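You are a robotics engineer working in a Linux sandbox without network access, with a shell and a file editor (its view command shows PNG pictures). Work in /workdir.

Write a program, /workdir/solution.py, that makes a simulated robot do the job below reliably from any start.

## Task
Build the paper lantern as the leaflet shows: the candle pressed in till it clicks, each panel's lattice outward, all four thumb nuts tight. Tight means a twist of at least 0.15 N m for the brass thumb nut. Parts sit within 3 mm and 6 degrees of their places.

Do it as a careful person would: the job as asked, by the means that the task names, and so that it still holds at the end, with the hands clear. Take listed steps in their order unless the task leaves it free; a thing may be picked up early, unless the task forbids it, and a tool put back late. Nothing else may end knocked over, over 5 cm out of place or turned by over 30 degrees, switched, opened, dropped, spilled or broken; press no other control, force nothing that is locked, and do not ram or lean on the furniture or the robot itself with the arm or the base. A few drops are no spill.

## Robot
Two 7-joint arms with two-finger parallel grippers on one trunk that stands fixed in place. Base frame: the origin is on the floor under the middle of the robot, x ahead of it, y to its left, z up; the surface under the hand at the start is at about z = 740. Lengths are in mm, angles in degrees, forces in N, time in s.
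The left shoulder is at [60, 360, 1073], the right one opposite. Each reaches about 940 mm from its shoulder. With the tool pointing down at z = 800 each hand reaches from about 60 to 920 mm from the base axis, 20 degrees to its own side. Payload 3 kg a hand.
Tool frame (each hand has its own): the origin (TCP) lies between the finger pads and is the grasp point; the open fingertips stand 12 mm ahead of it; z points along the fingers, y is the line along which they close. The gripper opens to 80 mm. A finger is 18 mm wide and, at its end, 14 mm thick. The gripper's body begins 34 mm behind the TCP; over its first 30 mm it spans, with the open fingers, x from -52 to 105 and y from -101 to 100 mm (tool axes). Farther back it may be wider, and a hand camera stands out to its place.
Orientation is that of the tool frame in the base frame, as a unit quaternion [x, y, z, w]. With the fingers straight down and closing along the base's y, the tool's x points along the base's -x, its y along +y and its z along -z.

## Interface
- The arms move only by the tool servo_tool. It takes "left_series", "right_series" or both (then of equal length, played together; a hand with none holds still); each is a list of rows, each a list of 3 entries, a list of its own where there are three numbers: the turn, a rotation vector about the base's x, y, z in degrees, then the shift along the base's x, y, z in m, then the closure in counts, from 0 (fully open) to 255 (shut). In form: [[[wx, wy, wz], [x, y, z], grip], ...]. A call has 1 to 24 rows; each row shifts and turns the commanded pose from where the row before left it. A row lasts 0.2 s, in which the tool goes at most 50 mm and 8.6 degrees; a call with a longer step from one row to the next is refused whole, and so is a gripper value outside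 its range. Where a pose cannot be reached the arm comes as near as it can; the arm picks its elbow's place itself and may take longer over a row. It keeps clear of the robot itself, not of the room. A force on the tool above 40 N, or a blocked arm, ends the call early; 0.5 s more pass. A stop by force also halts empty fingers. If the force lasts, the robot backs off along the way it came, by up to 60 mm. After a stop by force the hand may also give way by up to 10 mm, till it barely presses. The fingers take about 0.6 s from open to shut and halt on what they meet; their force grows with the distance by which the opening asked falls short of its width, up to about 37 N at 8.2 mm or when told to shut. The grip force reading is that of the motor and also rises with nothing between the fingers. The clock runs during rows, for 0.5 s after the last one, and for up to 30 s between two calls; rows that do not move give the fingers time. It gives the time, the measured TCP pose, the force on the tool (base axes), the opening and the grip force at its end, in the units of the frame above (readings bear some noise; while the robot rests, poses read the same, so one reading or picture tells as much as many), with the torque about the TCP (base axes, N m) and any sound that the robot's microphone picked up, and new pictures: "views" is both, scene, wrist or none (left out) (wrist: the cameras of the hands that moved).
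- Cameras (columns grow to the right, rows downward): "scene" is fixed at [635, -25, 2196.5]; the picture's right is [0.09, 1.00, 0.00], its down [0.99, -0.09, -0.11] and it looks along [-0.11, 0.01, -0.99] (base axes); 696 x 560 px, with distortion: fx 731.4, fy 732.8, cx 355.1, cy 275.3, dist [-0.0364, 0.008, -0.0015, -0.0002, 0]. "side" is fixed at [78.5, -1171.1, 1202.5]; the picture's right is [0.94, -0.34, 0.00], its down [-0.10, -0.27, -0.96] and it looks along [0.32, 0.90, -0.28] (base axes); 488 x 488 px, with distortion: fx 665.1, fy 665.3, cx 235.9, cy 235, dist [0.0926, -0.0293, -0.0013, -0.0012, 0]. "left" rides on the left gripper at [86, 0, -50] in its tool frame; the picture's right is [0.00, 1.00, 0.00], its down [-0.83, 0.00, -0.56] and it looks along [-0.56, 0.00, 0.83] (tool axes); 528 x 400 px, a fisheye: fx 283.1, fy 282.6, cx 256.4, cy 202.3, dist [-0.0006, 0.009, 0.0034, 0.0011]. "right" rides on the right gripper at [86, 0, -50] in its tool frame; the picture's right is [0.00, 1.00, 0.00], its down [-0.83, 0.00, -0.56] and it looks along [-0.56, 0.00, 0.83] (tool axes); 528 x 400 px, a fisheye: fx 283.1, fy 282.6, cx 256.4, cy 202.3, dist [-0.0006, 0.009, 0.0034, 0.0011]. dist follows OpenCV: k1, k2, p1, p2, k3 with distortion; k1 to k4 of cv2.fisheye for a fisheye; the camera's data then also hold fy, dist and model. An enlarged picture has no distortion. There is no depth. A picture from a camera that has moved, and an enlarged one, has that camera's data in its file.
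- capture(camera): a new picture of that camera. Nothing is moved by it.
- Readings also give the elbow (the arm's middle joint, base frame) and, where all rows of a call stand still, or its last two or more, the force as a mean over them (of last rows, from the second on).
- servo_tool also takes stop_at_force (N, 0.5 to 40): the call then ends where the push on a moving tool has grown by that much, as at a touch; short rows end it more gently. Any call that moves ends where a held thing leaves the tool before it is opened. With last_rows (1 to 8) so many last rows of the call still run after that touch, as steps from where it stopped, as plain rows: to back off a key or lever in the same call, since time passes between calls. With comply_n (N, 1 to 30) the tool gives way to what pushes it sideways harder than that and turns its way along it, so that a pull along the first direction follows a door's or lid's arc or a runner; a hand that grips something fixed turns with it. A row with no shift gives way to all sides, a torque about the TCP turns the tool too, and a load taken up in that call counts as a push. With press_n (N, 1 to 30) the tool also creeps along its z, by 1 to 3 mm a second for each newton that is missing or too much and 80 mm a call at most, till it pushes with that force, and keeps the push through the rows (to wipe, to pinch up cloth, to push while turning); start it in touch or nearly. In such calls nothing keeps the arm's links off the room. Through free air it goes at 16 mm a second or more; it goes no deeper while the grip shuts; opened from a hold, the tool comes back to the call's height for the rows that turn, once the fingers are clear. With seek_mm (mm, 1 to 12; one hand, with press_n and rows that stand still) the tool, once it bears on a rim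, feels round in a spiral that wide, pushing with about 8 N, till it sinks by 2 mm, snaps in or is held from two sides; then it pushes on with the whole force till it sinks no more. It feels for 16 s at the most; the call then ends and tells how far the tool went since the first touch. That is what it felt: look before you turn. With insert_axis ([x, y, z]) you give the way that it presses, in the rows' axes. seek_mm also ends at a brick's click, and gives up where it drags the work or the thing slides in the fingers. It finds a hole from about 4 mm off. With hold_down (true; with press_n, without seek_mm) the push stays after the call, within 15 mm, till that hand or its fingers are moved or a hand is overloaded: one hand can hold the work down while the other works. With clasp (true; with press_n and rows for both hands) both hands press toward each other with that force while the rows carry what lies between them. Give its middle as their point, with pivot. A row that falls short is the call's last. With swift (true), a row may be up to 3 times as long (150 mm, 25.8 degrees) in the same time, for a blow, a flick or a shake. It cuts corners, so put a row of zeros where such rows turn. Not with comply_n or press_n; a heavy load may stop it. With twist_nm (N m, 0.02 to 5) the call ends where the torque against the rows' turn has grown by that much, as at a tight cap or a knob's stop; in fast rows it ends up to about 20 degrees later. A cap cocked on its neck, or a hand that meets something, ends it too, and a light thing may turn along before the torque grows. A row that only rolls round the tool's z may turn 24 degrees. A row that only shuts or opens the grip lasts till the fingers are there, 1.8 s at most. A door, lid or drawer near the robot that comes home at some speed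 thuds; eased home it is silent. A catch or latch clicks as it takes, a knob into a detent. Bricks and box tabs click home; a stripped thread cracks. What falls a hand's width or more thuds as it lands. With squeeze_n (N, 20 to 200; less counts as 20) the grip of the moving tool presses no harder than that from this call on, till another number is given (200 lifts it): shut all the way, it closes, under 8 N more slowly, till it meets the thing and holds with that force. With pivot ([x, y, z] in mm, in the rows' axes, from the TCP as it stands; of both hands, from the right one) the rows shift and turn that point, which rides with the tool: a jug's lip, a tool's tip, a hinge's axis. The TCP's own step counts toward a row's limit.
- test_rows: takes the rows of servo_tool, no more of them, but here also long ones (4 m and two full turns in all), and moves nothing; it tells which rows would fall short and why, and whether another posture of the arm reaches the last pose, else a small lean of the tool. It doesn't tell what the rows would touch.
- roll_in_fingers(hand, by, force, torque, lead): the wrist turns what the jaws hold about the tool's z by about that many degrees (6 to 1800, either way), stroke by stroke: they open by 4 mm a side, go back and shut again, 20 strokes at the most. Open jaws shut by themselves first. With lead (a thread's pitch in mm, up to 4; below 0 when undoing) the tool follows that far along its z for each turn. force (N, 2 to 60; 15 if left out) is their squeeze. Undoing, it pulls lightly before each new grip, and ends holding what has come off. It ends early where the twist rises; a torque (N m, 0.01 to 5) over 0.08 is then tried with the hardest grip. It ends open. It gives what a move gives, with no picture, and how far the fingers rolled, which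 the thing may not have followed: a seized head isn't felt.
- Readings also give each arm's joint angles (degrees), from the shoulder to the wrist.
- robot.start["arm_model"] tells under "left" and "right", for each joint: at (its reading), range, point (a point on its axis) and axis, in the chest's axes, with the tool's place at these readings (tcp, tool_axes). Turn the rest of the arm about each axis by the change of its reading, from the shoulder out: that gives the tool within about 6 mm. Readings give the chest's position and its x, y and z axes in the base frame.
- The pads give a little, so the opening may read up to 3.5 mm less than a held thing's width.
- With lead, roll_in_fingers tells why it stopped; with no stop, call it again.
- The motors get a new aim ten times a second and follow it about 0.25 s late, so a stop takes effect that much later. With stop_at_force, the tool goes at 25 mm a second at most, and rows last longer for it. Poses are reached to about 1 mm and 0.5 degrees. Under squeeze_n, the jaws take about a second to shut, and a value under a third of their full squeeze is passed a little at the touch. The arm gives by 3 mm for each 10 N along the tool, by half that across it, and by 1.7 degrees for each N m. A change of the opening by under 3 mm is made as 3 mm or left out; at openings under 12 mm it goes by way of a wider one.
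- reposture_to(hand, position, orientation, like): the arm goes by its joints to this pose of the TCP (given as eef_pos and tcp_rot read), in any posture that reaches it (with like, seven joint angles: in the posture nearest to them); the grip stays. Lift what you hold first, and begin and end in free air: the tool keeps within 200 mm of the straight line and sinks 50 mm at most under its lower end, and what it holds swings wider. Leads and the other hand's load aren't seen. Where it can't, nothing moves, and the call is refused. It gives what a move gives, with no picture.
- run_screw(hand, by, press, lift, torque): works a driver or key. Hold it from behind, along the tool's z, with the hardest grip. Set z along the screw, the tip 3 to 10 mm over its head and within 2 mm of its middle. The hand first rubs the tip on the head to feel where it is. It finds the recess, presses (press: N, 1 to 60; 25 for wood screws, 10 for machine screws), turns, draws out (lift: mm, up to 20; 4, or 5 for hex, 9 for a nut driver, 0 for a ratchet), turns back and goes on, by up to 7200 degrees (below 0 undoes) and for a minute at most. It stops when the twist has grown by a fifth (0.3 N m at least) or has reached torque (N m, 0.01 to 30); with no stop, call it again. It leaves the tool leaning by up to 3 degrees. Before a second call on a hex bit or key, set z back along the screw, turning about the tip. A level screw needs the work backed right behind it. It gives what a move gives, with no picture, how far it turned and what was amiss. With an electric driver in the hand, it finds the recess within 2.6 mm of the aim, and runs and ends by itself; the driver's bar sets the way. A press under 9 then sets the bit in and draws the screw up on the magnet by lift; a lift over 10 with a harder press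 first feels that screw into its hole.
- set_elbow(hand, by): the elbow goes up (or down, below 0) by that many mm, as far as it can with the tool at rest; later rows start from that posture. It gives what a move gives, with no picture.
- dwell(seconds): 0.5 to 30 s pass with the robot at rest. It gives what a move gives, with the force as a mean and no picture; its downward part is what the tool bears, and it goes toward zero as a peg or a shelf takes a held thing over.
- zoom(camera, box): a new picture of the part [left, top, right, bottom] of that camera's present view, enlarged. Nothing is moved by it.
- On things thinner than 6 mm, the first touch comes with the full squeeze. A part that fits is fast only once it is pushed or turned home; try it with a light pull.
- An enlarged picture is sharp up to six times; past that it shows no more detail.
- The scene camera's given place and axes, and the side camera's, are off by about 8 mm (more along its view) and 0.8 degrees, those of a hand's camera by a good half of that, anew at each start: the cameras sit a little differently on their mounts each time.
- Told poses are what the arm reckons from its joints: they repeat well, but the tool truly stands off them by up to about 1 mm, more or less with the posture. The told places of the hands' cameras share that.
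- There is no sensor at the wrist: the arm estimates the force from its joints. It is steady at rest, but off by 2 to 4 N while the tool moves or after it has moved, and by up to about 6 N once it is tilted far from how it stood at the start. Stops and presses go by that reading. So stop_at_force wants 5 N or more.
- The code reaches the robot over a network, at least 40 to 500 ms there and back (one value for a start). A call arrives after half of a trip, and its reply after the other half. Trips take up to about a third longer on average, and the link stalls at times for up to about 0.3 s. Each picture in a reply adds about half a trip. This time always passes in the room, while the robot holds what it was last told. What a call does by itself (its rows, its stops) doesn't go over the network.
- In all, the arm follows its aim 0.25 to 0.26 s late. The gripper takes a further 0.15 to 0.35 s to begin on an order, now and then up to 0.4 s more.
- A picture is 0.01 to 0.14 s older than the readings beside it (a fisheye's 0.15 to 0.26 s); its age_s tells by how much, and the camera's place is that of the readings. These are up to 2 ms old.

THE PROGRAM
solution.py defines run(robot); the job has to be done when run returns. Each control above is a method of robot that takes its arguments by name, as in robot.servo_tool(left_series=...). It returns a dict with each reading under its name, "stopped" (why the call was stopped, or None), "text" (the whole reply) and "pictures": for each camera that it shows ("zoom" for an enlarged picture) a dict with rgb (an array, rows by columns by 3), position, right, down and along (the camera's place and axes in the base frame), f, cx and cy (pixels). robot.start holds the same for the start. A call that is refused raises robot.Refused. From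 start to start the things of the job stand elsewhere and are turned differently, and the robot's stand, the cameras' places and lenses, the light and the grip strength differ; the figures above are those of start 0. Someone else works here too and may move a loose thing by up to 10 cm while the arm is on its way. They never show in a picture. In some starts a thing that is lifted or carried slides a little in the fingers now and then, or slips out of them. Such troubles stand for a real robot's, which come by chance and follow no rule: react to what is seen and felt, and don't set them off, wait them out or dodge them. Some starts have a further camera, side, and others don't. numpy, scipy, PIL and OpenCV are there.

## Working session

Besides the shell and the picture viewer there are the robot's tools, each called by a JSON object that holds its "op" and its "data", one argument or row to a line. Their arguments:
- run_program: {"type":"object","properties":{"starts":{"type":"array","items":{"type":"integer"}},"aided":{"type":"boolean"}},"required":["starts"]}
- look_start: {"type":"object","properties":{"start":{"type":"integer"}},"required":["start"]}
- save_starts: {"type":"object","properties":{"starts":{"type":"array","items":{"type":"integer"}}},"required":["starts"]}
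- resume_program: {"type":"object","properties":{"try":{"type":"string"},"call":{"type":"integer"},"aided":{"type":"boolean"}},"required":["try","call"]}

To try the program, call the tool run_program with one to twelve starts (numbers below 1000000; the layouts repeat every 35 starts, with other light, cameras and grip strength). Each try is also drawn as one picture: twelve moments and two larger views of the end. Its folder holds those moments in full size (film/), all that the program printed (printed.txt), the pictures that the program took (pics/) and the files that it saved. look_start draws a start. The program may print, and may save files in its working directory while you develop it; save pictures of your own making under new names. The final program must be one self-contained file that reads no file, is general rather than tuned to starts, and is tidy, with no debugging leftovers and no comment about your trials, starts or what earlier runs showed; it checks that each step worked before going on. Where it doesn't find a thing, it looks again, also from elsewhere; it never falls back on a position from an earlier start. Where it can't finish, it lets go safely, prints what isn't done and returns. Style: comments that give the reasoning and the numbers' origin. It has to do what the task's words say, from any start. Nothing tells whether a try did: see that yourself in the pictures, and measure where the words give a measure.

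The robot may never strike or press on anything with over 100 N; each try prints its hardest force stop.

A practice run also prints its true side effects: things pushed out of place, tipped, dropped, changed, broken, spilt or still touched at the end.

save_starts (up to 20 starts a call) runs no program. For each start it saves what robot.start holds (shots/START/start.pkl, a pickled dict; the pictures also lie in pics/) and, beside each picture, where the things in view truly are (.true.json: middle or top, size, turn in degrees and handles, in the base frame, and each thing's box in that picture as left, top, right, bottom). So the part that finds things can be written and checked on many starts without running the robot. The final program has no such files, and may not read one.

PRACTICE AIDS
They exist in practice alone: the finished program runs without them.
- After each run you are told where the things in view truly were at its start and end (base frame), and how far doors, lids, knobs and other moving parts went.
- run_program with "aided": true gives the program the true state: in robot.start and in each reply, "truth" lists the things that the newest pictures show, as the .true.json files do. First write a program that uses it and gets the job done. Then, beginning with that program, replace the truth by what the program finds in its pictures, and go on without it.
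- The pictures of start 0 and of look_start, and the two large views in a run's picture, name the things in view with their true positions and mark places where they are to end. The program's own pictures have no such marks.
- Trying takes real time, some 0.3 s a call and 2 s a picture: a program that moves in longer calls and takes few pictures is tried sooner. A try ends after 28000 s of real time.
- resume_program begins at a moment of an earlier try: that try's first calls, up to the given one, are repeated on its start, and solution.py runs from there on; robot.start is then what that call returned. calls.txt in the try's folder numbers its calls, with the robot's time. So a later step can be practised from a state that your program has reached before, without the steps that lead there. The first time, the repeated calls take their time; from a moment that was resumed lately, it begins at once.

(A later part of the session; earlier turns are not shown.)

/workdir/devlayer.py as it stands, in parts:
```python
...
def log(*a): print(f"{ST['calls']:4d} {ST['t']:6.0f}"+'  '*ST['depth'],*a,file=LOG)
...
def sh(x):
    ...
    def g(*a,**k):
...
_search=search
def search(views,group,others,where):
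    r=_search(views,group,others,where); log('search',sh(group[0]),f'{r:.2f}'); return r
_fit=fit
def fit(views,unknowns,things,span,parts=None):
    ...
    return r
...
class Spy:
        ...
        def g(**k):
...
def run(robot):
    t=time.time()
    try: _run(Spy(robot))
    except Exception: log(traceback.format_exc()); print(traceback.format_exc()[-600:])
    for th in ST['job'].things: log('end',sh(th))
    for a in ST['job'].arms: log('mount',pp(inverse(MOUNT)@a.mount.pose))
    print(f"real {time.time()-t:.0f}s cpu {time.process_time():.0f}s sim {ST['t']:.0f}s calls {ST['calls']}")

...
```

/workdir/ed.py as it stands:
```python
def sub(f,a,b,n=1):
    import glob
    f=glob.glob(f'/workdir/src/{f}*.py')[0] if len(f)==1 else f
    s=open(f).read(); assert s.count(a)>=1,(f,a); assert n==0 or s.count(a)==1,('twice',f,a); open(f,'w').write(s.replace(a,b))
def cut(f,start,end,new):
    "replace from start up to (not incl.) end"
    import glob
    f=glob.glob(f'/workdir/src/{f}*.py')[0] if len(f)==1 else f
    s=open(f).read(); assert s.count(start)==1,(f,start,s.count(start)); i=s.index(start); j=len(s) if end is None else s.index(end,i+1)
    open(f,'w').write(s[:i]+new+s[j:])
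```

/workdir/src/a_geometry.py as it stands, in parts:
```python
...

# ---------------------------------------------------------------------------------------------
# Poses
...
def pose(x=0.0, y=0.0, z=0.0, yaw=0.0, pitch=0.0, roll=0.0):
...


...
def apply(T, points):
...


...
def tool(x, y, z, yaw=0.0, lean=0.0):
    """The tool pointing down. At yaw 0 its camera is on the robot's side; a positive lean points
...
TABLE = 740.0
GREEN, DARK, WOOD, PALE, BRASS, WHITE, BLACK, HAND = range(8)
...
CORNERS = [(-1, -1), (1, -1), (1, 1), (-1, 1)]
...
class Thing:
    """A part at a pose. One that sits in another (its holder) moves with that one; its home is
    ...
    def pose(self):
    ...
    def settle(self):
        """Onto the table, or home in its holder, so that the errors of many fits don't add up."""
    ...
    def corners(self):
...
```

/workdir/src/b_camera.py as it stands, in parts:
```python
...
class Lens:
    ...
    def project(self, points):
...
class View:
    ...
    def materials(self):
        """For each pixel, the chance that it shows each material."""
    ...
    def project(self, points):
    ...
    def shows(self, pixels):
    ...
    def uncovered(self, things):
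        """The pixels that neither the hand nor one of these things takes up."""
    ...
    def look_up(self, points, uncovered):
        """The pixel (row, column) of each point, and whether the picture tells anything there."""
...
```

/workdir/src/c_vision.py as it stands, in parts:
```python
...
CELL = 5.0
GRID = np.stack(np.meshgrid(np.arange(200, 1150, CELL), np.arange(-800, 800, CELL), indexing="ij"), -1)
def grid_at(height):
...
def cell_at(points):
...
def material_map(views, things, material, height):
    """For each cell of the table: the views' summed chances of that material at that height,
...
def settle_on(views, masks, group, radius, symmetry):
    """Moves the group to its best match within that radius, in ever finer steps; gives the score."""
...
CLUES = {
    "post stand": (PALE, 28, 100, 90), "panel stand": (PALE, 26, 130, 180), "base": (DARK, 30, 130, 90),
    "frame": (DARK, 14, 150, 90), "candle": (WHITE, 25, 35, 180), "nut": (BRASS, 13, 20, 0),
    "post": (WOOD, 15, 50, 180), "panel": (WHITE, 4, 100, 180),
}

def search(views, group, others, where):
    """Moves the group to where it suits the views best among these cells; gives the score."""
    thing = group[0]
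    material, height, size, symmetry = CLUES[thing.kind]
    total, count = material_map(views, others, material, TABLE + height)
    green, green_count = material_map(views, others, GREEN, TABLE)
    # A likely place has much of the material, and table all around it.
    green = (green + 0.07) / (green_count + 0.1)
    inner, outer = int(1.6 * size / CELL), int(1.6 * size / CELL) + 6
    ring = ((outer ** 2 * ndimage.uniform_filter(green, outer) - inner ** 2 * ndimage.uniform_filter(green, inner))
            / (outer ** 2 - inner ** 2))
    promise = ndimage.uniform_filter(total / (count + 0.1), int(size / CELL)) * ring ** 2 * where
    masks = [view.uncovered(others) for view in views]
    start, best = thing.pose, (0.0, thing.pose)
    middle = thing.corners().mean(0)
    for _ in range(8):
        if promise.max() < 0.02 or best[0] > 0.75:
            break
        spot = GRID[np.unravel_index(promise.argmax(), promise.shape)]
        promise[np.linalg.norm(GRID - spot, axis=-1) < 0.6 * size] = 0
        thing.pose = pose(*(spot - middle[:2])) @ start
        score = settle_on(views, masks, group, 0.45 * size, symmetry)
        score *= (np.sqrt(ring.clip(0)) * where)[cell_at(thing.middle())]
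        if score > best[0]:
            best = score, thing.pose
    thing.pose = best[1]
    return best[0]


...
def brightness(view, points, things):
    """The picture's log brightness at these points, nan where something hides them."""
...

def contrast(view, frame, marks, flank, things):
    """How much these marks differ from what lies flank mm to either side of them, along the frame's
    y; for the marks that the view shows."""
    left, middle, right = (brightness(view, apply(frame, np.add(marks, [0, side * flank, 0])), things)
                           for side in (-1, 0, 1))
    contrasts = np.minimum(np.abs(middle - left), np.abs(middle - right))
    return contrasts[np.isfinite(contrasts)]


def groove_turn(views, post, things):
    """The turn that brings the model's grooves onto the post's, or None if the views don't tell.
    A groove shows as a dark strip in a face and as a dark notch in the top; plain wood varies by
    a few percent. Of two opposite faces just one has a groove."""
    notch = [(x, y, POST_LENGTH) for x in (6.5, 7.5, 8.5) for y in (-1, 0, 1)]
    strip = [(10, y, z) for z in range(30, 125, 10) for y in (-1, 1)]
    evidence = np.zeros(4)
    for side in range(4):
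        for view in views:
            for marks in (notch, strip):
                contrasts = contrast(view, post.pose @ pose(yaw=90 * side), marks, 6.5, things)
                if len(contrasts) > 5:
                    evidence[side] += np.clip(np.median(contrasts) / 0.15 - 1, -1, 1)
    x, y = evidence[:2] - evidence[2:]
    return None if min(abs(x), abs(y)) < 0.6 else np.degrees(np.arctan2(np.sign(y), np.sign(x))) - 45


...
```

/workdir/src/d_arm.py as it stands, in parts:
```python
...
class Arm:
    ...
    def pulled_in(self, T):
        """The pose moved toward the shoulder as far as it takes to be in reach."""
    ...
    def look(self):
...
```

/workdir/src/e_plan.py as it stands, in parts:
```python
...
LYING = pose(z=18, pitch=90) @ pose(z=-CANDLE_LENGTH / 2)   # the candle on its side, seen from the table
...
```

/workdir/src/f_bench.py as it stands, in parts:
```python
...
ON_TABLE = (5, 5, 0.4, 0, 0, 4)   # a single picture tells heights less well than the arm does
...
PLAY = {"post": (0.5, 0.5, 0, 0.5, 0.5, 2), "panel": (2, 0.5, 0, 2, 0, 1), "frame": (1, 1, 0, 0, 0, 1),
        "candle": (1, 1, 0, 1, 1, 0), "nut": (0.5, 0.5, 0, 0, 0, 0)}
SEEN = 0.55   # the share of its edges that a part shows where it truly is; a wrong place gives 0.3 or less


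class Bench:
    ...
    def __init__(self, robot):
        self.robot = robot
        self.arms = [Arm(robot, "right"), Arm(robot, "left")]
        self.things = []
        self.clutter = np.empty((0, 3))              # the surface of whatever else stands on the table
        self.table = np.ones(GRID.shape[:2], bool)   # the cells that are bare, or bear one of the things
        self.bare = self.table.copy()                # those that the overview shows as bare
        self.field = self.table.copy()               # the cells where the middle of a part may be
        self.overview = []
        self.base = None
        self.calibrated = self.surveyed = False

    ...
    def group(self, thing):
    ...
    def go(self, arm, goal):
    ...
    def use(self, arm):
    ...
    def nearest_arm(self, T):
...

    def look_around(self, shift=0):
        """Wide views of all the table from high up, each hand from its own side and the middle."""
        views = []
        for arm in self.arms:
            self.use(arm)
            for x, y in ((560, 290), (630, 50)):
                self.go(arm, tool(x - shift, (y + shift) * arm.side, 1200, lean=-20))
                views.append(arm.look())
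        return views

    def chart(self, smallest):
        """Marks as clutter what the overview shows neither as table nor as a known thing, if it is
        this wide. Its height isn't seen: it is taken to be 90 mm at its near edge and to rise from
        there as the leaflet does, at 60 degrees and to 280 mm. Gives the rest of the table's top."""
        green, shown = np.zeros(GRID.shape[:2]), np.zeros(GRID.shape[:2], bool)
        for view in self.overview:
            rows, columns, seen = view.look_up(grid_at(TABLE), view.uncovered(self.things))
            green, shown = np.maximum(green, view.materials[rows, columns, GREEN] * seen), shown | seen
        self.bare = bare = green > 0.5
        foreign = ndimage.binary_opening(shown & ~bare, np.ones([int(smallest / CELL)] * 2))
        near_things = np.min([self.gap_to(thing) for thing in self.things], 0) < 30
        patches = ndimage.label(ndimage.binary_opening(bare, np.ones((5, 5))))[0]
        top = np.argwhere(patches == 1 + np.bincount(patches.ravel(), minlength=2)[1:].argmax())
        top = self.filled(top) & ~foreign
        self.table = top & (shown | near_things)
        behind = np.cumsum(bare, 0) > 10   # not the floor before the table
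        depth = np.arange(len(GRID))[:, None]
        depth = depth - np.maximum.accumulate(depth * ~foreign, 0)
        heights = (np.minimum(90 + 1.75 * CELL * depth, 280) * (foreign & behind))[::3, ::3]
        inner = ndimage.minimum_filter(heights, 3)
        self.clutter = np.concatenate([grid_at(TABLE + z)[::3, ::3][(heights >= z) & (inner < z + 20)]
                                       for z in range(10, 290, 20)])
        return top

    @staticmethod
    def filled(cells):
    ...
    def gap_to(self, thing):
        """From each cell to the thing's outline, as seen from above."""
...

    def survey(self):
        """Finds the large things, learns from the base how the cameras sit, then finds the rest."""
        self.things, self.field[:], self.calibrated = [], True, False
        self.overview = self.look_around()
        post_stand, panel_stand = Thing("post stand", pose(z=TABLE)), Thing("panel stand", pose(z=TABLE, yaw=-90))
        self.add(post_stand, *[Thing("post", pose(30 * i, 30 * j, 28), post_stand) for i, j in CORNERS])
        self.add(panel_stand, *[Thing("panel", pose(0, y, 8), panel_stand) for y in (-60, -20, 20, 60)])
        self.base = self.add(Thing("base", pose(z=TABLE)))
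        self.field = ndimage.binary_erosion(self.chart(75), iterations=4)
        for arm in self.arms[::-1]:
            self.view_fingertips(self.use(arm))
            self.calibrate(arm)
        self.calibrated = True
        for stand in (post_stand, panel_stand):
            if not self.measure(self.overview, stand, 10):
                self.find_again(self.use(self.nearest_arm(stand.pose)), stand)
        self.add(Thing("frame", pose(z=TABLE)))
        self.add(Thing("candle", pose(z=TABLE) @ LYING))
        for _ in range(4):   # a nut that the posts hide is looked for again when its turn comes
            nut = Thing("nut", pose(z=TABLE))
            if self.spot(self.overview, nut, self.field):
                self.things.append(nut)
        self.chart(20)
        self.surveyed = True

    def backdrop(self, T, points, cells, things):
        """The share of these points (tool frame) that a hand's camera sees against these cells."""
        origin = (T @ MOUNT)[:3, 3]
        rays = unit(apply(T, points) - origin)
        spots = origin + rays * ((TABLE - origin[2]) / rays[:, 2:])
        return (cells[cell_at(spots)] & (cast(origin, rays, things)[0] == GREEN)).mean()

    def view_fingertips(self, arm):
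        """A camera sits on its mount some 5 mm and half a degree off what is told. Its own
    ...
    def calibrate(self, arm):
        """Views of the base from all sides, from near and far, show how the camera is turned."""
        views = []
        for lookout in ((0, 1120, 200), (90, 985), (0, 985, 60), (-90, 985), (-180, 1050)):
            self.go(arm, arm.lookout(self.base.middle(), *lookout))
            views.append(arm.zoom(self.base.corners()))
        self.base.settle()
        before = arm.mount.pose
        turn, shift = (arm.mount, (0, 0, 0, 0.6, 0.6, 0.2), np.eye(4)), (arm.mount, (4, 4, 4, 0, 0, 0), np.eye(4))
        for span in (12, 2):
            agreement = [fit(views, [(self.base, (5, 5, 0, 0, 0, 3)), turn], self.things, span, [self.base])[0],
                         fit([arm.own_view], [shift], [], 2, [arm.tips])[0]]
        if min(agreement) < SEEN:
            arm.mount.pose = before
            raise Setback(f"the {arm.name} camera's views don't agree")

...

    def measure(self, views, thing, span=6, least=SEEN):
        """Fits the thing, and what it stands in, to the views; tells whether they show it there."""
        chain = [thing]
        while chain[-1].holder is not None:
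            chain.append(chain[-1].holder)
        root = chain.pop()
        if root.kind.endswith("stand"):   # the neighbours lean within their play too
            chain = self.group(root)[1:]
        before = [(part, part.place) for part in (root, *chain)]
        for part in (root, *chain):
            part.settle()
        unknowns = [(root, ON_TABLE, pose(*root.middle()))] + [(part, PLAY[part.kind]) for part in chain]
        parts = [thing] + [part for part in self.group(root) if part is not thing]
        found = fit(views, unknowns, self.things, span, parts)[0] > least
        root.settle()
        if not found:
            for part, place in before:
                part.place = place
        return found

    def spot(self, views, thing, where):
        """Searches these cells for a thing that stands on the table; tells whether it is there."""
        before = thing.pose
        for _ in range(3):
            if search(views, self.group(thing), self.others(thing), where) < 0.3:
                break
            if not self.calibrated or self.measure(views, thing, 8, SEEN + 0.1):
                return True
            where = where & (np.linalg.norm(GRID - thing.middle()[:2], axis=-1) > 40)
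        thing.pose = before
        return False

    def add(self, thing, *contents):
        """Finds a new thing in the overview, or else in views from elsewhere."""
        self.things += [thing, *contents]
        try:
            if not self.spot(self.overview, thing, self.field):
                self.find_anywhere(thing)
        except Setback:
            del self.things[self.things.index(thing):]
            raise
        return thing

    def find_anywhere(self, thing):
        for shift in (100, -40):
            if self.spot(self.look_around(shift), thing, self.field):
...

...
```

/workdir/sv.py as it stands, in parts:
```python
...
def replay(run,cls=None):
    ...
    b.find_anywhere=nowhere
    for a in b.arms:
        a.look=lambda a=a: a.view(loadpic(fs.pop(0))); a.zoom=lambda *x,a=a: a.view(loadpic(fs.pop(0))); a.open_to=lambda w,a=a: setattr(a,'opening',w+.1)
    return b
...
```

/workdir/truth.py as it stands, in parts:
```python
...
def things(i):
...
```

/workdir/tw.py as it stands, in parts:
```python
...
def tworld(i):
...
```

View /workdir/start0/pics/000_scene.png

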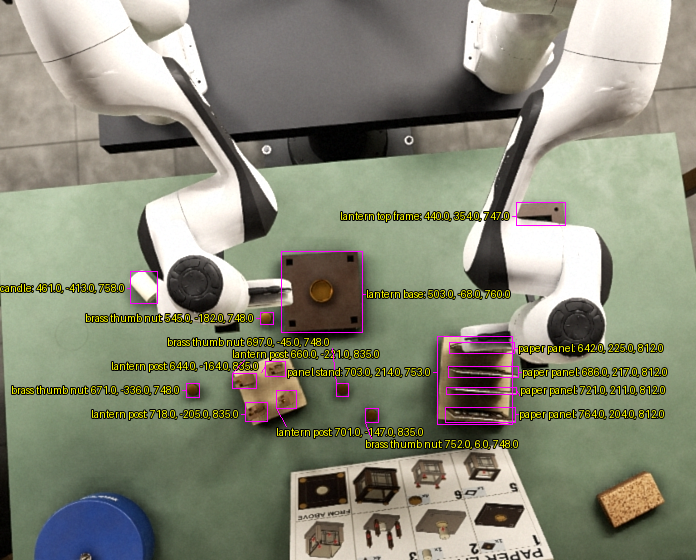

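```bash
cd /workdir; cp -r src src_ctx5; cat > /tmp/e.py <<'EOF'
from ed import *
cut('c','def search(views','# ------','''def search(views, group, others, where):
    """Moves the group to one place among these cells after another whose colours suit it, the most
    promising first. On a thing they suit to 0.45 or more, and on most others to less than 0.3."""
    thing = group[0]
    material, height, size, symmetry = CLUES[thing.kind]
    total, count = material_map(views, others, material, TABLE + height)
    green, green_count = material_map(views, others, GREEN, TABLE)
    # A likely place has much of the material, and table all around it.
    green = (green + 0.07) / (green_count + 0.1)
    inner, outer = int(1.6 * size / CELL), int(1.6 * size / CELL) + 6
    ring = ((outer ** 2 * ndimage.uniform_filter(green, outer) - inner ** 2 * ndimage.uniform_filter(green, inner))
            / (outer ** 2 - inner ** 2)).clip(0)
    promise = ndimage.uniform_filter(total / (count + 0.1), int(size / CELL)) * ring ** 2 * where
    masks = [view.uncovered(others) for view in views]
    start, middle = thing.pose, thing.corners().mean(0)
    for _ in range(8):
        if promise.max() < 0.02:
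            return
        spot = GRID[np.unravel_index(promise.argmax(), promise.shape)]
        promise[np.linalg.norm(GRID - spot, axis=-1) < 0.6 * size] = 0
        thing.pose = pose(*(spot - middle[:2])) @ start
        score = settle_on(views, masks, group, 0.45 * size, symmetry)
        score *= (np.sqrt(ring) * where)[cell_at(thing.middle())]
        if score > 0.3:
            yield score


''')
cut('c','def contrast(view','def groove_turn','''def contrast(view, frame, marks, flank, things):
    """How much brighter (or darker, below 0) these marks are than both of what lies flank mm to
    either side of them, along the frame's y; for the marks that the view shows."""
    left, middle, right = (brightness(view, apply(frame, np.add(marks, [0, side * flank, 0])), things)
                           for side in (-1, 0, 1))
    contrasts = middle - np.clip(middle, np.minimum(left, right), np.maximum(left, right))
    return contrasts[np.isfinite(contrasts)]


''')
sub('c','np.clip(np.median(contrasts) / 0.15 - 1, -1, 1)','np.clip(np.median(np.abs(contrasts)) / 0.15 - 1, -1, 1)')

cut('f','    def look_around(','    def chart(','''    def look_around(self, shift=0):
        """Wide views of all the table from high up: each hand looks at its own side, into the
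        distance and at the middle."""
        views = []
        for arm in self.arms:
            self.use(arm)
            for x, y, lean in ((560, 290, -20), (740, 230, 0), (630, 50, -20)):
                self.go(arm, arm.pulled_in(tool(x - shift, (y + shift) * arm.side, 1200, lean=lean)))
                views.append(arm.look())
        return views

''')
cut('f','        green, shown = np.zeros(GRID','        foreign = ','''        green, shown = [], []
        for view in self.overview:
            rows, columns, seen = view.look_up(grid_at(TABLE), view.uncovered(self.things))
            green.append(seen & (view.materials[rows, columns, GREEN] > 0.5))
            shown.append(seen)
        bare = np.any(green, 0)
        self.bare = bare & (np.sum(green, 0) == np.sum(shown, 0))
        shown = np.any(shown, 0)
''')
sub('f','''        near_things = np.min([self.gap_to(thing) for thing in self.things], 0) < 30
''','''        near_things = np.any([self.gap_to(thing) < 30 for thing in self.things], 0)
''')
sub('f','''        there as the leaflet does, at 60 degrees and to 280 mm. Gives the rest of the table's top."""''','''        there as the leaflet does, at 60 degrees and to 280 mm."""''')
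sub('f','''        self.table = top & (shown | near_things)
''','''        self.table = top & (shown | near_things)
        if smallest > 60:   # wider than the small parts, which may be yet to find
            self.field = ndimage.binary_erosion(top, iterations=4)
''')
sub('f','''        return top

''','''
''')
sub('f','''# those that the overview shows as bare''','''# those that no view shows as anything but bare''')
cut('f','    def survey(self)','    def backdrop','''    def survey(self):
        """Finds the base, learns from it how the cameras sit, then finds the rest from large to small."""
        self.things, self.calibrated = [], False
        self.overview = self.look_around()
        self.chart(200)
        self.base = self.add(Thing("base", pose(z=TABLE)))
        for arm in self.arms[::-1]:
            self.view_fingertips(self.use(arm))
            self.calibrate(arm)
        self.calibrated = True
        post_stand, panel_stand = Thing("post stand", pose(z=TABLE)), Thing("panel stand", pose(z=TABLE, yaw=-90))
        self.add(post_stand, *[Thing("post", pose(30 * i, 30 * j, 28), post_stand) for i, j in CORNERS])
        self.add(panel_stand, *[Thing("panel", pose(0, y, 8), panel_stand) for y in (-60, -20, 20, 60)])
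        self.add(Thing("frame", pose(z=TABLE)))
        self.chart(75)
        self.add(Thing("candle", pose(z=TABLE) @ LYING))
        for _ in range(4):   # a nut that the posts hide is looked for again when its turn comes
            nut = Thing("nut", pose(z=TABLE))
            if self.spot(self.overview, nut, self.field):
                self.things.append(nut)
        self.chart(20)
        self.surveyed = True

''')
cut('f','    def measure(self','    def add(self','''    def measure(self, views, thing, span=6, least=SEEN):
        """Fits the thing, and what it stands in, to the views; gives the share of its edges that
        they show there, or 0 if that is too little."""
        chain = [thing]
        while chain[-1].holder is not None:
            chain.append(chain[-1].holder)
        root = chain.pop()
        if root.kind.endswith("stand"):   # the neighbours lean within their play too
            chain = self.group(root)[1:]
        movers = [root, *chain]
        parts = [thing] + [part for part in self.group(root) if part is not thing]
        start, best = root.place, (0.0, [part.place for part in movers])
        # A panel leans to one side of its slot or the other, by as much as it is thick at its top.
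        for lean in (0, -2, 2) if thing.kind == "panel" and root.kind == "panel stand" else (0,):
            root.place = start
            for part in movers:
                part.settle()
            thing.place = thing.place @ pose(roll=lean)
            unknowns = [(root, ON_TABLE, pose(*root.middle()))] + [(part, PLAY[part.kind]) for part in chain]
            share = fit(views, unknowns, self.things, span, parts)[0]
            root.settle()
            if share > max(least, best[0]):
                best = share, [part.place for part in movers]
            if share > SURE:
                break
        for part, place in zip(movers, best[1]):
            part.place = place
        return best[0]

    def spot(self, views, thing, where):
        """Searches these cells for a thing that stands on the table; tells whether it is there."""
        others, best = self.others(thing), (0.0, thing.pose)
        for other in others:
            if other.holder is None and other.kind != "frame":
                where = where & (self.gap_to(other) > CELL)
        for _ in search(views, self.group(thing), others, where):
            # Till the cameras are calibrated, their views don't agree well enough for edges.
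            central = min(views, key=lambda view: np.linalg.norm(view.project(thing.middle()) - view.lens.middle))
            share = self.measure(views if self.calibrated else [central], thing, 8, SEEN + 0.1)
            if share > best[0]:
                best = share, thing.pose
            if share > SURE:
                break
        thing.pose = best[1]
        return best[0] > 0

''')
sub('f','''a wrong place gives 0.3 or less
''','''a wrong place gives 0.3 or less
SURE = 0.8    # with this share, no better place need be looked for
''')
sub('f','for shift in (100, -40):','for shift in (100, -60):')
sub('f','''        for lookout in ((0, 1120, 200), (90, 985), (0, 985, 60), (-90, 985), (-180, 1050)):
''','''        low = 985 if self.calibrated else 1040   # at first the tall things are not known
        for lookout in ((0, 1120, 200), (90, low), (0, low, 60), (-90, low), (-180, 1050)):
''')
EOF
python3 /tmp/e.py; cat > t_sv.py <<'EOF'
from sv import *
for run in sys.argv[1:]:
    b=replay(run); OUT=b.out; t=time.time(); i=int(run.split('start')[1])
    if not hasattr(tw,'_f'): tw._f,tw._s=tw.fit,tw.search
    def fit2(views,unk,things,span,parts=None):
        r=tw._f(views,unk,things,span,parts); OUT.append(f"{r[0]:.2f}"); return r
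    def s2(v,g,o,w):
        for r in tw._s(v,g,o,w): OUT.append(f"[{g[0].kind[:7]} {r:.2f}]"); yield r
    tw.fit,tw.search=fit2,s2
    try: b.survey()
    except (Setback,IndexError) as e: OUT.append('FAIL '+str(e))
    W=tworld(i%35); err=[]
    for t_ in b.things:
        if t_.holder is None: err.append(f"{t_.kind[:6]} {min(np.linalg.norm((t_.middle()-w.middle())[:2]) for w in W if w.kind==t_.kind):.1f}")
    print(run,f'{time.time()-t:.0f}s',*OUT,'\n  ',*err,flush=True)
EOF
python3 - <<'EOF'
from ed import *
sub('/workdir/sv.py','][:16]','][:18]')
sub('/workdir/sv.py','''    for a in b.arms:
        a.look=lambda''','''    if int(run[:3])<30: b.look_around=lambda: [b.arms[k//2].look() for k in range(4)]
    for a in b.arms:
        a.look=lambda''')
cut('/workdir/devlayer.py','def search(views','_fit=fit','''def search(views,group,others,where):
    for r in _search(views,group,others,where): log('search',sh(group[0]),f'{r:.2f}'); yield r
''')
EOF
(python3 t_sv.py 029_start{9,10,11,13,15} > /tmp/a.txt 2>&1 &  python3 t_sv.py 029_start{17,3,18} 028_start{1,7} > /tmp/b.txt 2>&1; wait); cat /tmp/a.txt /tmp/b.txt; ls runs/029_start12/pics | head -30
```

```text
029_start9 18s [base 0.68] 0.88 1.00 0.98 1.00 0.98 1.00 1.00 0.98 1.00 0.98 1.00 [post st 0.64] 0.92 [panel s 0.49] 0.97 [frame 0.77] 0.77 [frame 0.53] 0.20 [frame 0.54] 0.20 [frame 0.77] 0.77 [frame 0.50] 0.21 [frame 0.32] 0.07 [frame 0.40] 0.04 [candle 0.67] 1.00 [nut 0.68] 0.97 [nut 0.63] 0.98 [nut 0.67] 0.96 [nut 0.60] 0.93 
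   base 0.6 post s 1.1 panel  1.0 frame 2.1 candle 1.7 nut 1.2 nut 0.9 nut 1.5 nut 2.0
029_start10 18s [base 0.59] 0.94 1.00 0.88 1.00 0.88 1.00 1.00 0.90 1.00 0.90 1.00 [post st 0.62] 0.89 [panel s 0.44] 0.91 [frame 0.73] 0.78 [frame 0.66] 0.77 [frame 0.51] 0.20 [frame 0.69] 0.76 [frame 0.48] 0.21 [frame 0.32] 0.07 [frame 0.32] 0.07 [frame 0.37] 0.11 [candle 0.71] 0.96 [nut 0.69] 0.92 [nut 0.67] 0.98 [nut 0.72] 0.95 [nut 0.68] 0.92 
   base 1.3 post s 1.4 panel  0.3 frame 0.5 candle 0.8 nut 2.2 nut 1.3 nut 1.8 nut 2.4
029_start11 43s [base 0.79] 0.96 1.00 0.91 1.00 0.90 1.00 1.00 0.97 1.00 0.98 1.00 [post st 0.60] 0.81 [panel s 0.46] 0.80 [panel s 0.41] 0.79 [panel s 0.38] 0.18 [panel s 0.36] 0.26 [panel s 0.38] 0.16 [panel s 0.49] 0.84 [frame 0.71] 0.82 [candle 0.63] 0.79 [candle 0.63] 0.79 [candle 0.63] 0.79 [candle 0.63] 0.79 [candle 0.60] 0.80 [candle 0.57] 0.80 [candle 0.31] 0.16 [nut 0.69] 0.65 [nut 0.64] 0.74 [nut 0.62] 0.71 [nut 0.66] 0.67 [nut 0.59] 0.60 [nut 0.61] 0.71 [nut 0.69] 0.65 [nut 0.60] 0.60 [nut 0.69] 0.65 [nut 0.62] 0.71 [nut 0.66] 0.67 [nut 0.61] 0.71 [nut 0.69] 0.65 [nut 0.66] 0.70 [nut 0.63] 0.69 [nut 0.62] 0.71 [nut 0.69] 0.65 [nut 0.66] 0.67 [nut 0.69] 0.65 [nut 0.66] 0.70 [nut 0.63] 0.69 [nut 0.66] 0.67 [nut 0.55] 0.70 [nut 0.63] 0.70 [nut 0.69] 0.65 [nut 0.69] 0.65 [nut 0.55] 0.70 [nut 0.68] 0.65 [nut 0.58] 0.69 [nut 0.64] 0.69 [nut 0.40] 0.01 
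   base 0.4 post s 2.3 panel  1.0 frame 1.0 candle 2.5 nut 2.3 nut 2.9 nut 3.2 nut 2.2
029_start13 13s [base 0.72] 0.95 1.00 0.96 1.00 0.96 1.00 1.00 0.99 1.00 0.98 1.00 [post st 0.59] 0.94 [panel s 0.43] 0.97 [frame 0.72] 0.81 [candle 0.60] 0.87 [nut 0.69] 0.98 [nut 0.67] 1.00 [nut 0.61] 0.97 [nut 0.61] 0.97 
   base 1.4 post s 0.9 panel  0.8 frame 0.8 candle 1.4 nut 1.3 nut 1.0 nut 0.9 nut 1.3
029_start15 25s [base 0.64] 0.85 1.00 0.96 1.00 0.88 1.00 1.00 0.95 1.00 0.94 1.00 [post st 0.60] 0.74 [post st 0.59] 0.75 [post st 0.39] 0.19 [post st 0.60] 0.72 [post st 0.59] 0.68 [panel s 0.50] 0.90 [frame 0.75] 0.82 [candle 0.60] 0.83 [nut 0.65] 0.63 [nut 0.56] 0.83 [nut 0.65] 0.63 [nut 0.58] 0.63 [nut 0.53] 0.67 [nut 0.52] 0.67 [nut 0.58] 0.64 [nut 0.60] 0.64 [nut 0.55] 0.63 [nut 0.53] 0.67 [nut 0.65] 0.63 [nut 0.58] 0.63 [nut 0.58] 0.64 [nut 0.60] 0.64 [nut 0.55] 0.63 [nut 0.58] 0.66 [nut 0.65] 0.64 [nut 0.58] 0.64 [nut 0.58] 0.63 [nut 0.58] 0.64 [nut 0.55] 0.63 [nut 0.58] 0.64 [nut 0.55] 0.64 
   base 1.7 post s 2.3 panel  2.8 frame 3.1 candle 3.7 nut 4.2 nut 4.7 nut 3.2
029_start17 34s [base 0.59] 0.95 1.00 0.94 1.00 0.94 1.00 1.00 0.95 1.00 0.94 1.00 [post st 0.62] 0.77 [post st 0.62] 0.77 [post st 0.62] 0.77 [post st 0.34] 0.36 [post st 0.37] 0.33 [post st 0.61] 0.77 [panel s 0.47] 0.85 [frame 0.76] 0.71 [frame 0.74] 0.64 [frame 0.58] 0.27 [frame 0.50] 0.25 [frame 0.35] 0.04 [frame 0.50] 0.25 [frame 0.44] 0.02 [frame 0.32] 0.06 [candle 0.56] 0.64 [candle 0.56] 0.64 [candle 0.56] 0.64 [candle 0.56] 0.64 [candle 0.51] 0.36 [candle 0.51] 0.51 [candle 0.51] 0.35 [candle 0.48] 0.18 FAIL no candle 
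   base 0.3 post s 1.3 panel  0.4 frame 4.2
029_start3 14s [base 0.59] 0.97 1.00 0.98 1.00 0.98 1.00 1.00 0.97 1.00 0.97 1.00 [post st 0.59] 0.87 [panel s 0.50] 0.86 [frame 0.74] 0.82 [candle 0.58] 0.98 [nut 0.67] 0.99 [nut 0.70] 0.97 [nut 0.59] 0.99 [nut 0.34] 0.01 [nut 0.38] 0.08 
   base 0.2 post s 1.1 panel  1.3 frame 2.1 candle 1.0 nut 1.9 nut 0.9 nut 1.4
029_start18 23s [base 0.67] 0.95 1.00 0.96 1.00 0.96 1.00 1.00 0.93 1.00 0.91 1.00 [post st 0.61] 0.88 [panel s 0.50] 0.84 [frame 0.74] 0.67 [frame 0.50] 0.28 [frame 0.73] 0.67 [frame 0.72] 0.68 [frame 0.48] 0.25 [frame 0.47] 0.18 [frame 0.49] 0.23 [frame 0.47] 0.23 [candle 0.58] 0.37 [candle 0.58] 0.38 [candle 0.52] 0.31 [candle 0.52] 0.31 [candle 0.48] 0.48 [candle 0.45] 0.43 [candle 0.47] 0.44 [candle 0.47] 0.47 FAIL no candle 
   base 0.4 post s 2.8 panel  2.6 frame 2.0
028_start1 12s [base 0.62] 0.94 1.00 0.97 1.00 0.97 1.00 1.00 0.98 1.00 0.98 1.00 [post st 0.60] 0.91 [panel s 0.52] 0.94 [frame 0.78] 0.88 [candle 0.59] 0.98 [nut 0.73] 0.99 [nut 0.66] 0.98 [nut 0.62] 0.98 [nut 0.62] 0.94 
   base 0.4 post s 3.1 panel  2.0 frame 2.1 candle 3.3 nut 3.0 nut 2.6 nut 3.1 nut 1.7
028_start7 20s [base 0.75] 0.99 1.00 0.98 1.00 0.98 1.00 1.00 0.98 1.00 0.98 1.00 [post st 0.64] 0.84 [panel s 0.46] 0.90 [frame 0.76] 0.77 [frame 0.71] 0.77 [frame 0.52] 0.25 [frame 0.74] 0.77 [frame 0.67] 0.45 [frame 0.44] 0.08 [frame 0.36] 0.04 [frame 0.52] 0.25 [candle 0.66] 0.86 [nut 0.72] 0.99 [nut 0.69] 0.96 [nut 0.71] 1.00 [nut 0.63] 0.70 [nut 0.62] 0.71 [nut 0.63] 0.69 [nut 0.63] 0.69 [nut 0.56] 0.71 [nut 0.52] 0.46 [nut 0.47] 0.09 
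   base 0.5 post s 1.8 panel  2.3 frame 1.8 candle 1.9 nut 1.6 nut 1.4 nut 1.1 nut 3.2
000_left.json
000_left.png
000_right.json
000_right.png
000_scene.json
000_scene.png
000_side.json
000_side.png
004_right.json
004_right.png
006_right.json
006_right.png
010_left.json
010_left.png
013_left.json
013_left.png
017_zoom.json
017_zoom.png
020_zoom.json
020_zoom.png
022_zoom.json
022_zoom.png
025_zoom.json
025_zoom.png
027_zoom.json
027_zoom.png
030_zoom.json
030_zoom.png
037_zoom.json
037_zoom.png
```

```bash
cd /workdir; head -48 runs/029_start15/log.txt | cut -c1-200; grep mount runs/029_start1{1,5,7}/log.txt; grep -h "camera(" runs/029_start15/log.txt | cut -c1-200 | tail -12
```

```text
   0      0 > survey 
  10     19   search post stand(710.5 -222.2 740.0|21.7 0.0 0.0) 0.53
  10     19   search panel stand(585.9 141.3 740.0|-78.3 0.0 0.0) 0.46
  10     19   search base(628.5 -55.6 740.0|-5.0 0.0 0.0) 0.67
  10     19   > view_fingertips  left
  13     37     fit 1 fingertips:1.00 | camera(-5.2 1.1 6.0|0.2 -0.1 -0.0) 
  13     37   > calibrate  left
  23     55     fit 5 base:0.96 | base(2.3 -1.2 0.0|1.0 0.0 0.0) camera(-0.2 0.1 -0.0|-0.1 0.1 0.0) 
  23     55     fit 1 fingertips:1.00 | camera(-0.0 -0.0 0.0|0.0 0.0 0.0) 
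  23     55     fit 5 base:0.90 | base(-0.1 0.1 0.0|0.1 0.0 0.0) camera(-0.2 -0.0 0.0|-0.1 0.1 -0.0) 
  23     55     fit 1 fingertips:1.00 | camera(-0.0 -0.0 0.0|-0.0 0.0 -0.0) 
  25     64   > view_fingertips  right
  28     70     fit 1 fingertips:1.00 | camera(-1.6 2.9 -6.5|0.2 -0.1 -0.0) 
  28     70   > calibrate  right
  38     87     fit 5 base:0.92 | base(-1.5 -0.6 0.0|-0.6 0.0 0.0) camera(0.2 -0.4 0.2|0.2 -0.1 -0.3) 
  38     87     fit 1 fingertips:1.00 | camera(0.1 -0.0 0.0|0.0 0.0 -0.0) 
  38     87     fit 5 base:0.90 | base(0.0 -0.0 0.0|-0.1 0.0 0.0) camera(0.1 -0.0 0.0|0.1 -0.0 -0.0) 
  38     87     fit 1 fingertips:1.00 | camera(0.0 -0.0 0.0|0.0 0.0 -0.0) 
  38     87   fit 4 post stand:0.69 post:0.61 post:0.56 post:0.63 post:0.57 | post stand(-1.1 -4.3 -0.1|0.3 0.0 0.0) post(-1.0 -4.3 -0.1|-0.2 -0.2 -0.0) post(-0.8 -4.0 -0.1|2.6 0.1 -0.5) post(-0.5 -3.
  38     87   fit 4 panel stand:0.89 panel:0.51 panel:0.53 panel:0.57 panel:0.62 | panel stand(1.1 2.5 -0.6|-1.3 0.0 0.0) panel(0.4 2.8 -0.6|-1.9 0.0 1.8) panel(2.2 2.6 -0.6|-1.9 0.0 -1.3) panel(2.2 2
  38     87   search frame(531.2 370.0 740.0|-45.0 0.0 0.0) 0.75
  38     87   fit 4 frame:0.82 | frame(0.5 -1.2 -0.4|-0.2 0.0 0.0) 
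  38     87   search candle(476.7 -399.0 758.0|1.7 90.0 0.0) 0.60
  38     87   fit 4 candle:0.83 | candle(-0.7 1.2 -0.1|-0.0 0.0 3.4) 
  38     87   search nut(587.8 -190.0 740.0|0.0 0.0 0.0) 0.65
  38     87   fit 4 nut:0.63 | nut(-2.0 -0.4 -0.2|6.3 0.0 0.0) f38_1
  38     87   search nut(538.5 -315.5 740.0|0.0 0.0 0.0) 0.58
  38     87   fit 4 nut:0.64 | nut(-2.0 0.3 -0.1|5.7 0.0 0.0) f38_2
  38     87   search nut(861.4 -412.2 740.0|0.0 0.0 0.0) 0.52
  38     87   fit 4 nut:0.68 | nut(-2.6 -1.3 -0.4|-9.3 0.0 0.0) f38_3
  38     87   search nut(587.8 -190.0 740.0|0.0 0.0 0.0) 0.65
  38     87   fit 4 nut:0.63 | nut(-2.0 -0.4 -0.2|6.3 0.0 0.0) f38_4
  38     87   search nut(538.5 -315.5 740.0|0.0 0.0 0.0) 0.58
  38     87   fit 4 nut:0.64 | nut(-2.0 0.3 -0.1|5.7 0.0 0.0) f38_5
  38     87   search nut(870.1 -413.5 740.0|0.0 0.0 0.0) 0.55
  38     87   fit 4 nut:0.67 | nut(-4.8 2.5 0.2|0.0 0.0 0.0) f38_6
  38     87   search nut(587.8 -190.0 740.0|0.0 0.0 0.0) 0.65
  38     87   fit 4 nut:0.63 | nut(-2.0 -0.4 -0.2|6.3 0.0 0.0) f38_7
  38     87   search nut(538.5 -315.5 740.0|0.0 0.0 0.0) 0.58
  38     87   fit 4 nut:0.64 | nut(-2.0 0.3 -0.1|5.7 0.0 0.0) f38_8
  38     87   search nut(754.1 -364.4 740.0|0.0 0.0 0.0) 0.52
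  38     87   fit 4 nut:0.81 | nut(-1.7 -0.5 -0.4|-6.5 0.0 0.0) 
  38     87   search nut(587.8 -190.0 740.0|0.0 0.0 0.0) 0.65
  38     87   fit 4 nut:0.63 | nut(-2.0 -0.4 -0.2|6.3 0.0 0.0) f38_9
  38     87   search nut(538.5 -315.5 740.0|0.0 0.0 0.0) 0.58
  38     87   fit 4 nut:0.64 | nut(-2.0 0.3 -0.1|5.7 0.0 0.0) f38_10
  38     87   search nut(755.7 -362.5 740.0|0.0 0.0 0.0) 0.52
  38     87   fit 4 nut:0.65 | nut(2.7 -2.0 -0.1|-0.2 0.0 0.0) f38_11
runs/029_start11/log.txt: 604   1221 mount (4.3 -2.0 -1.3|-0.2 -0.4 0.0)
runs/029_start11/log.txt: 604   1221 mount (-0.9 -0.7 -2.3|0.6 0.2 0.2)
runs/029_start15/log.txt: 544   1332 mount (-1.3 2.5 -6.4|0.3 -0.2 -0.2)
runs/029_start15/log.txt: 544   1332 mount (-5.4 1.3 6.0|0.1 -0.1 0.1)
runs/029_start17/log.txt: 264    542 mount (-3.4 -4.3 4.9|-0.0 0.1 -0.0)
runs/029_start17/log.txt: 264    542 mount (1.2 -2.7 1.7|-0.7 0.3 0.1)
  38     87     fit 5 base:0.92 | base(-1.5 -0.6 0.0|-0.6 0.0 0.0) camera(0.2 -0.4 0.2|0.2 -0.1 -0.3) 
  38     87     fit 1 fingertips:1.00 | camera(0.1 -0.0 0.0|0.0 0.0 -0.0) 
  38     87     fit 5 base:0.90 | base(0.0 -0.0 0.0|-0.1 0.0 0.0) camera(0.1 -0.0 0.0|0.1 -0.0 -0.0) 
  38     87     fit 1 fingertips:1.00 | camera(0.0 -0.0 0.0|0.0 0.0 -0.0) 
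  65    161     fit 5 base:0.94 | base(0.1 -0.3 0.0|-0.1 0.0 0.0) camera(0.2 0.1 -0.1|0.1 -0.1 0.1) 
  65    161     fit 1 fingertips:1.00 | camera(0.1 0.0 -0.0|0.0 0.0 -0.0) 
  65    161     fit 5 base:0.94 | base(-0.0 -0.0 0.0|-0.0 0.0 0.0) camera(0.0 0.0 -0.0|-0.0 -0.0 0.0) 
  65    161     fit 1 fingertips:1.00 | camera(0.0 -0.0 -0.0|-0.0 0.0 0.0) 
  77    188     fit 5 base:0.96 | base(-0.9 -0.7 0.0|-0.4 0.0 0.0) camera(-0.1 0.0 -0.0|-0.1 0.0 0.0) 
  77    188     fit 1 fingertips:1.00 | camera(-0.0 0.0 -0.1|0.0 0.0 0.0) 
  77    188     fit 5 base:0.96 | base(0.0 0.0 0.0|-0.0 0.0 0.0) camera(-0.0 0.0 -0.0|0.0 0.0 0.0) 
  77    188     fit 1 fingertips:1.00 | camera(-0.0 0.0 0.0|0.0 0.0 -0.0) 
```

```bash
cd /workdir; cat > /tmp/e.py <<'EOF'
from ed import *
cut('f','        for _ in search(views, self.group','        thing.pose = best[1]','''        for _ in search(views, self.group(thing), others, where):
            # From far off the two cameras differ by a few mm, so each one's views count by themselves.
            for arm in sorted(self.arms, key=lambda arm: arm is not self.nearest_arm(thing.pose)):
                share = self.measure([view for view in views if view.mount is arm.mount], thing, 8, SEEN + 0.1)
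                if share > SURE:
                    return True
                if share > best[0]:
                    best = share, thing.pose
''')
sub('c','''        score *= (np.sqrt(ring) * where)[cell_at(thing.middle())]
''','''        score *= (np.sqrt(ring) * where)[cell_at(thing.middle())]
        promise[np.linalg.norm(GRID - thing.middle()[:2], axis=-1) < 0.5 * size] = 0
''')
EOF
python3 /tmp/e.py; (python3 t_sv.py 029_start{9,10,11,13,15} > /tmp/a.txt 2>&1 &  python3 t_sv.py 029_start{17,3,18} 028_start{1,7} > /tmp/b.txt 2>&1; wait); cat /tmp/a.txt /tmp/b.txt | sed 's/\( [01]\.[0-9][0-9]\)\{10\} \[post/ [post/'
```

```text
029_start9 10s [base 0.68] 0.85 [post st 0.64] 0.93 [panel s 0.49] 0.98 [frame 0.77] 0.76 0.80 [candle 0.67] 1.00 [nut 0.68] 1.00 [nut 0.64] 0.98 [nut 0.67] 0.97 [nut 0.60] 0.99 
   base 0.6 post s 0.4 panel  0.9 frame 2.0 candle 1.5 nut 1.1 nut 0.6 nut 1.0 nut 0.8
029_start10 9s [base 0.59] 0.83 [post st 0.62] 0.94 [panel s 0.44] 0.96 [frame 0.73] 0.83 [candle 0.71] 1.00 [nut 0.69] 1.00 [nut 0.67] 1.00 [nut 0.72] 1.00 [nut 0.68] 1.00 
   base 1.3 post s 0.9 panel  1.6 frame 0.6 candle 2.0 nut 1.2 nut 0.8 nut 1.1 nut 1.2
029_start11 9s [base 0.79] 0.89 [post st 0.60] 0.98 [panel s 0.46] 0.92 [frame 0.71] 0.84 [candle 0.63] 1.00 [nut 0.69] 1.00 [nut 0.64] 1.00 [nut 0.62] 0.98 [nut 0.66] 0.98 
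   base 0.4 post s 2.2 panel  1.5 frame 0.8 candle 2.5 nut 2.3 nut 2.3 nut 3.1 nut 2.0
029_start13 10s [base 0.72] 0.98 [post st 0.59] 0.96 [panel s 0.43] 0.99 [frame 0.72] 0.85 [candle 0.61] 0.91 [nut 0.69] 1.00 [nut 0.67] 1.00 [nut 0.61] 0.95 [nut 0.61] 0.96 
   base 1.4 post s 1.3 panel  0.4 frame 0.9 candle 1.4 nut 1.5 nut 1.2 nut 1.4 nut 1.3
029_start15 15s [base 0.64] 0.69 0.70 [base 0.31] 0.14 0.16 [base 0.46] 0.16 0.36 [base 0.58] 0.67 0.70 [base 0.33] 0.06 0.18 [base 0.63] 0.69 0.70 [base 0.41] 0.13 0.25 [base 0.44] 0.16 0.37 [post st 0.60] 0.97 [panel s 0.50] 0.88 [frame 0.75] 0.82 [candle 0.60] 1.00 [nut 0.64] 1.00 [nut 0.58] 1.00 [nut 0.53] 1.00 [nut 0.52] 0.98 
   base 1.7 post s 3.8 panel  2.2 frame 3.0 candle 3.7 nut 4.0 nut 3.2 nut 4.1 nut 4.9
029_start17 11s [base 0.59] 0.78 0.84 [post st 0.62] 1.00 [panel s 0.47] 0.73 0.96 [frame 0.76] 0.82 [candle 0.56] 1.00 [nut 0.67] 1.00 [nut 0.67] 1.00 [nut 0.66] 0.94 [nut 0.65] 1.00 
   base 0.3 post s 1.1 panel  0.2 frame 4.3 candle 0.8 nut 2.6 nut 2.2 nut 0.9 nut 1.4
029_start3 11s [base 0.59] 0.96 [post st 0.59] 0.86 [panel s 0.50] 0.80 0.91 [frame 0.75] 0.81 [candle 0.57] 1.00 [nut 0.67] 1.00 [nut 0.70] 1.00 [nut 0.59] 1.00 [nut 0.34] 0.00 0.00 
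   base 0.2 post s 0.8 panel  0.6 frame 2.4 candle 1.1 nut 1.6 nut 0.7 nut 0.7
029_start18 15s [base 0.67] 0.92 [post st 0.61] 0.98 [panel s 0.49] 0.99 [frame 0.74] 0.82 [candle 0.58] 0.37 0.36 [candle 0.52] 0.42 0.51 [candle 0.58] 0.38 0.41 [candle 0.48] 0.39 0.64 [candle 0.45] 0.36 0.53 [candle 0.47] 0.40 0.60 [candle 0.47] 0.39 0.64 [candle 0.56] 0.41 0.34 FAIL no candle 
   base 0.4 post s 2.7 panel  1.3 frame 2.1
028_start1 9s [base 0.62] 0.87 [post st 0.60] 0.89 [panel s 0.52] 0.91 [frame 0.78] 0.93 [candle 0.59] 0.98 [nut 0.73] 1.00 [nut 0.67] 0.99 [nut 0.62] 0.97 [nut 0.62] 0.93 
   base 0.4 post s 3.2 panel  2.0 frame 2.1 candle 3.4 nut 3.1 nut 2.7 nut 3.5 nut 1.6
028_start7 9s [base 0.75] 0.95 [post st 0.64] 0.86 [panel s 0.46] 0.99 [frame 0.75] 0.85 [candle 0.66] 0.87 [nut 0.72] 1.00 [nut 0.69] 1.00 [nut 0.71] 1.00 [nut 0.63] 1.00 
   base 0.5 post s 1.0 panel  2.7 frame 1.9 candle 1.3 nut 0.5 nut 1.4 nut 1.4 nut 2.0
```

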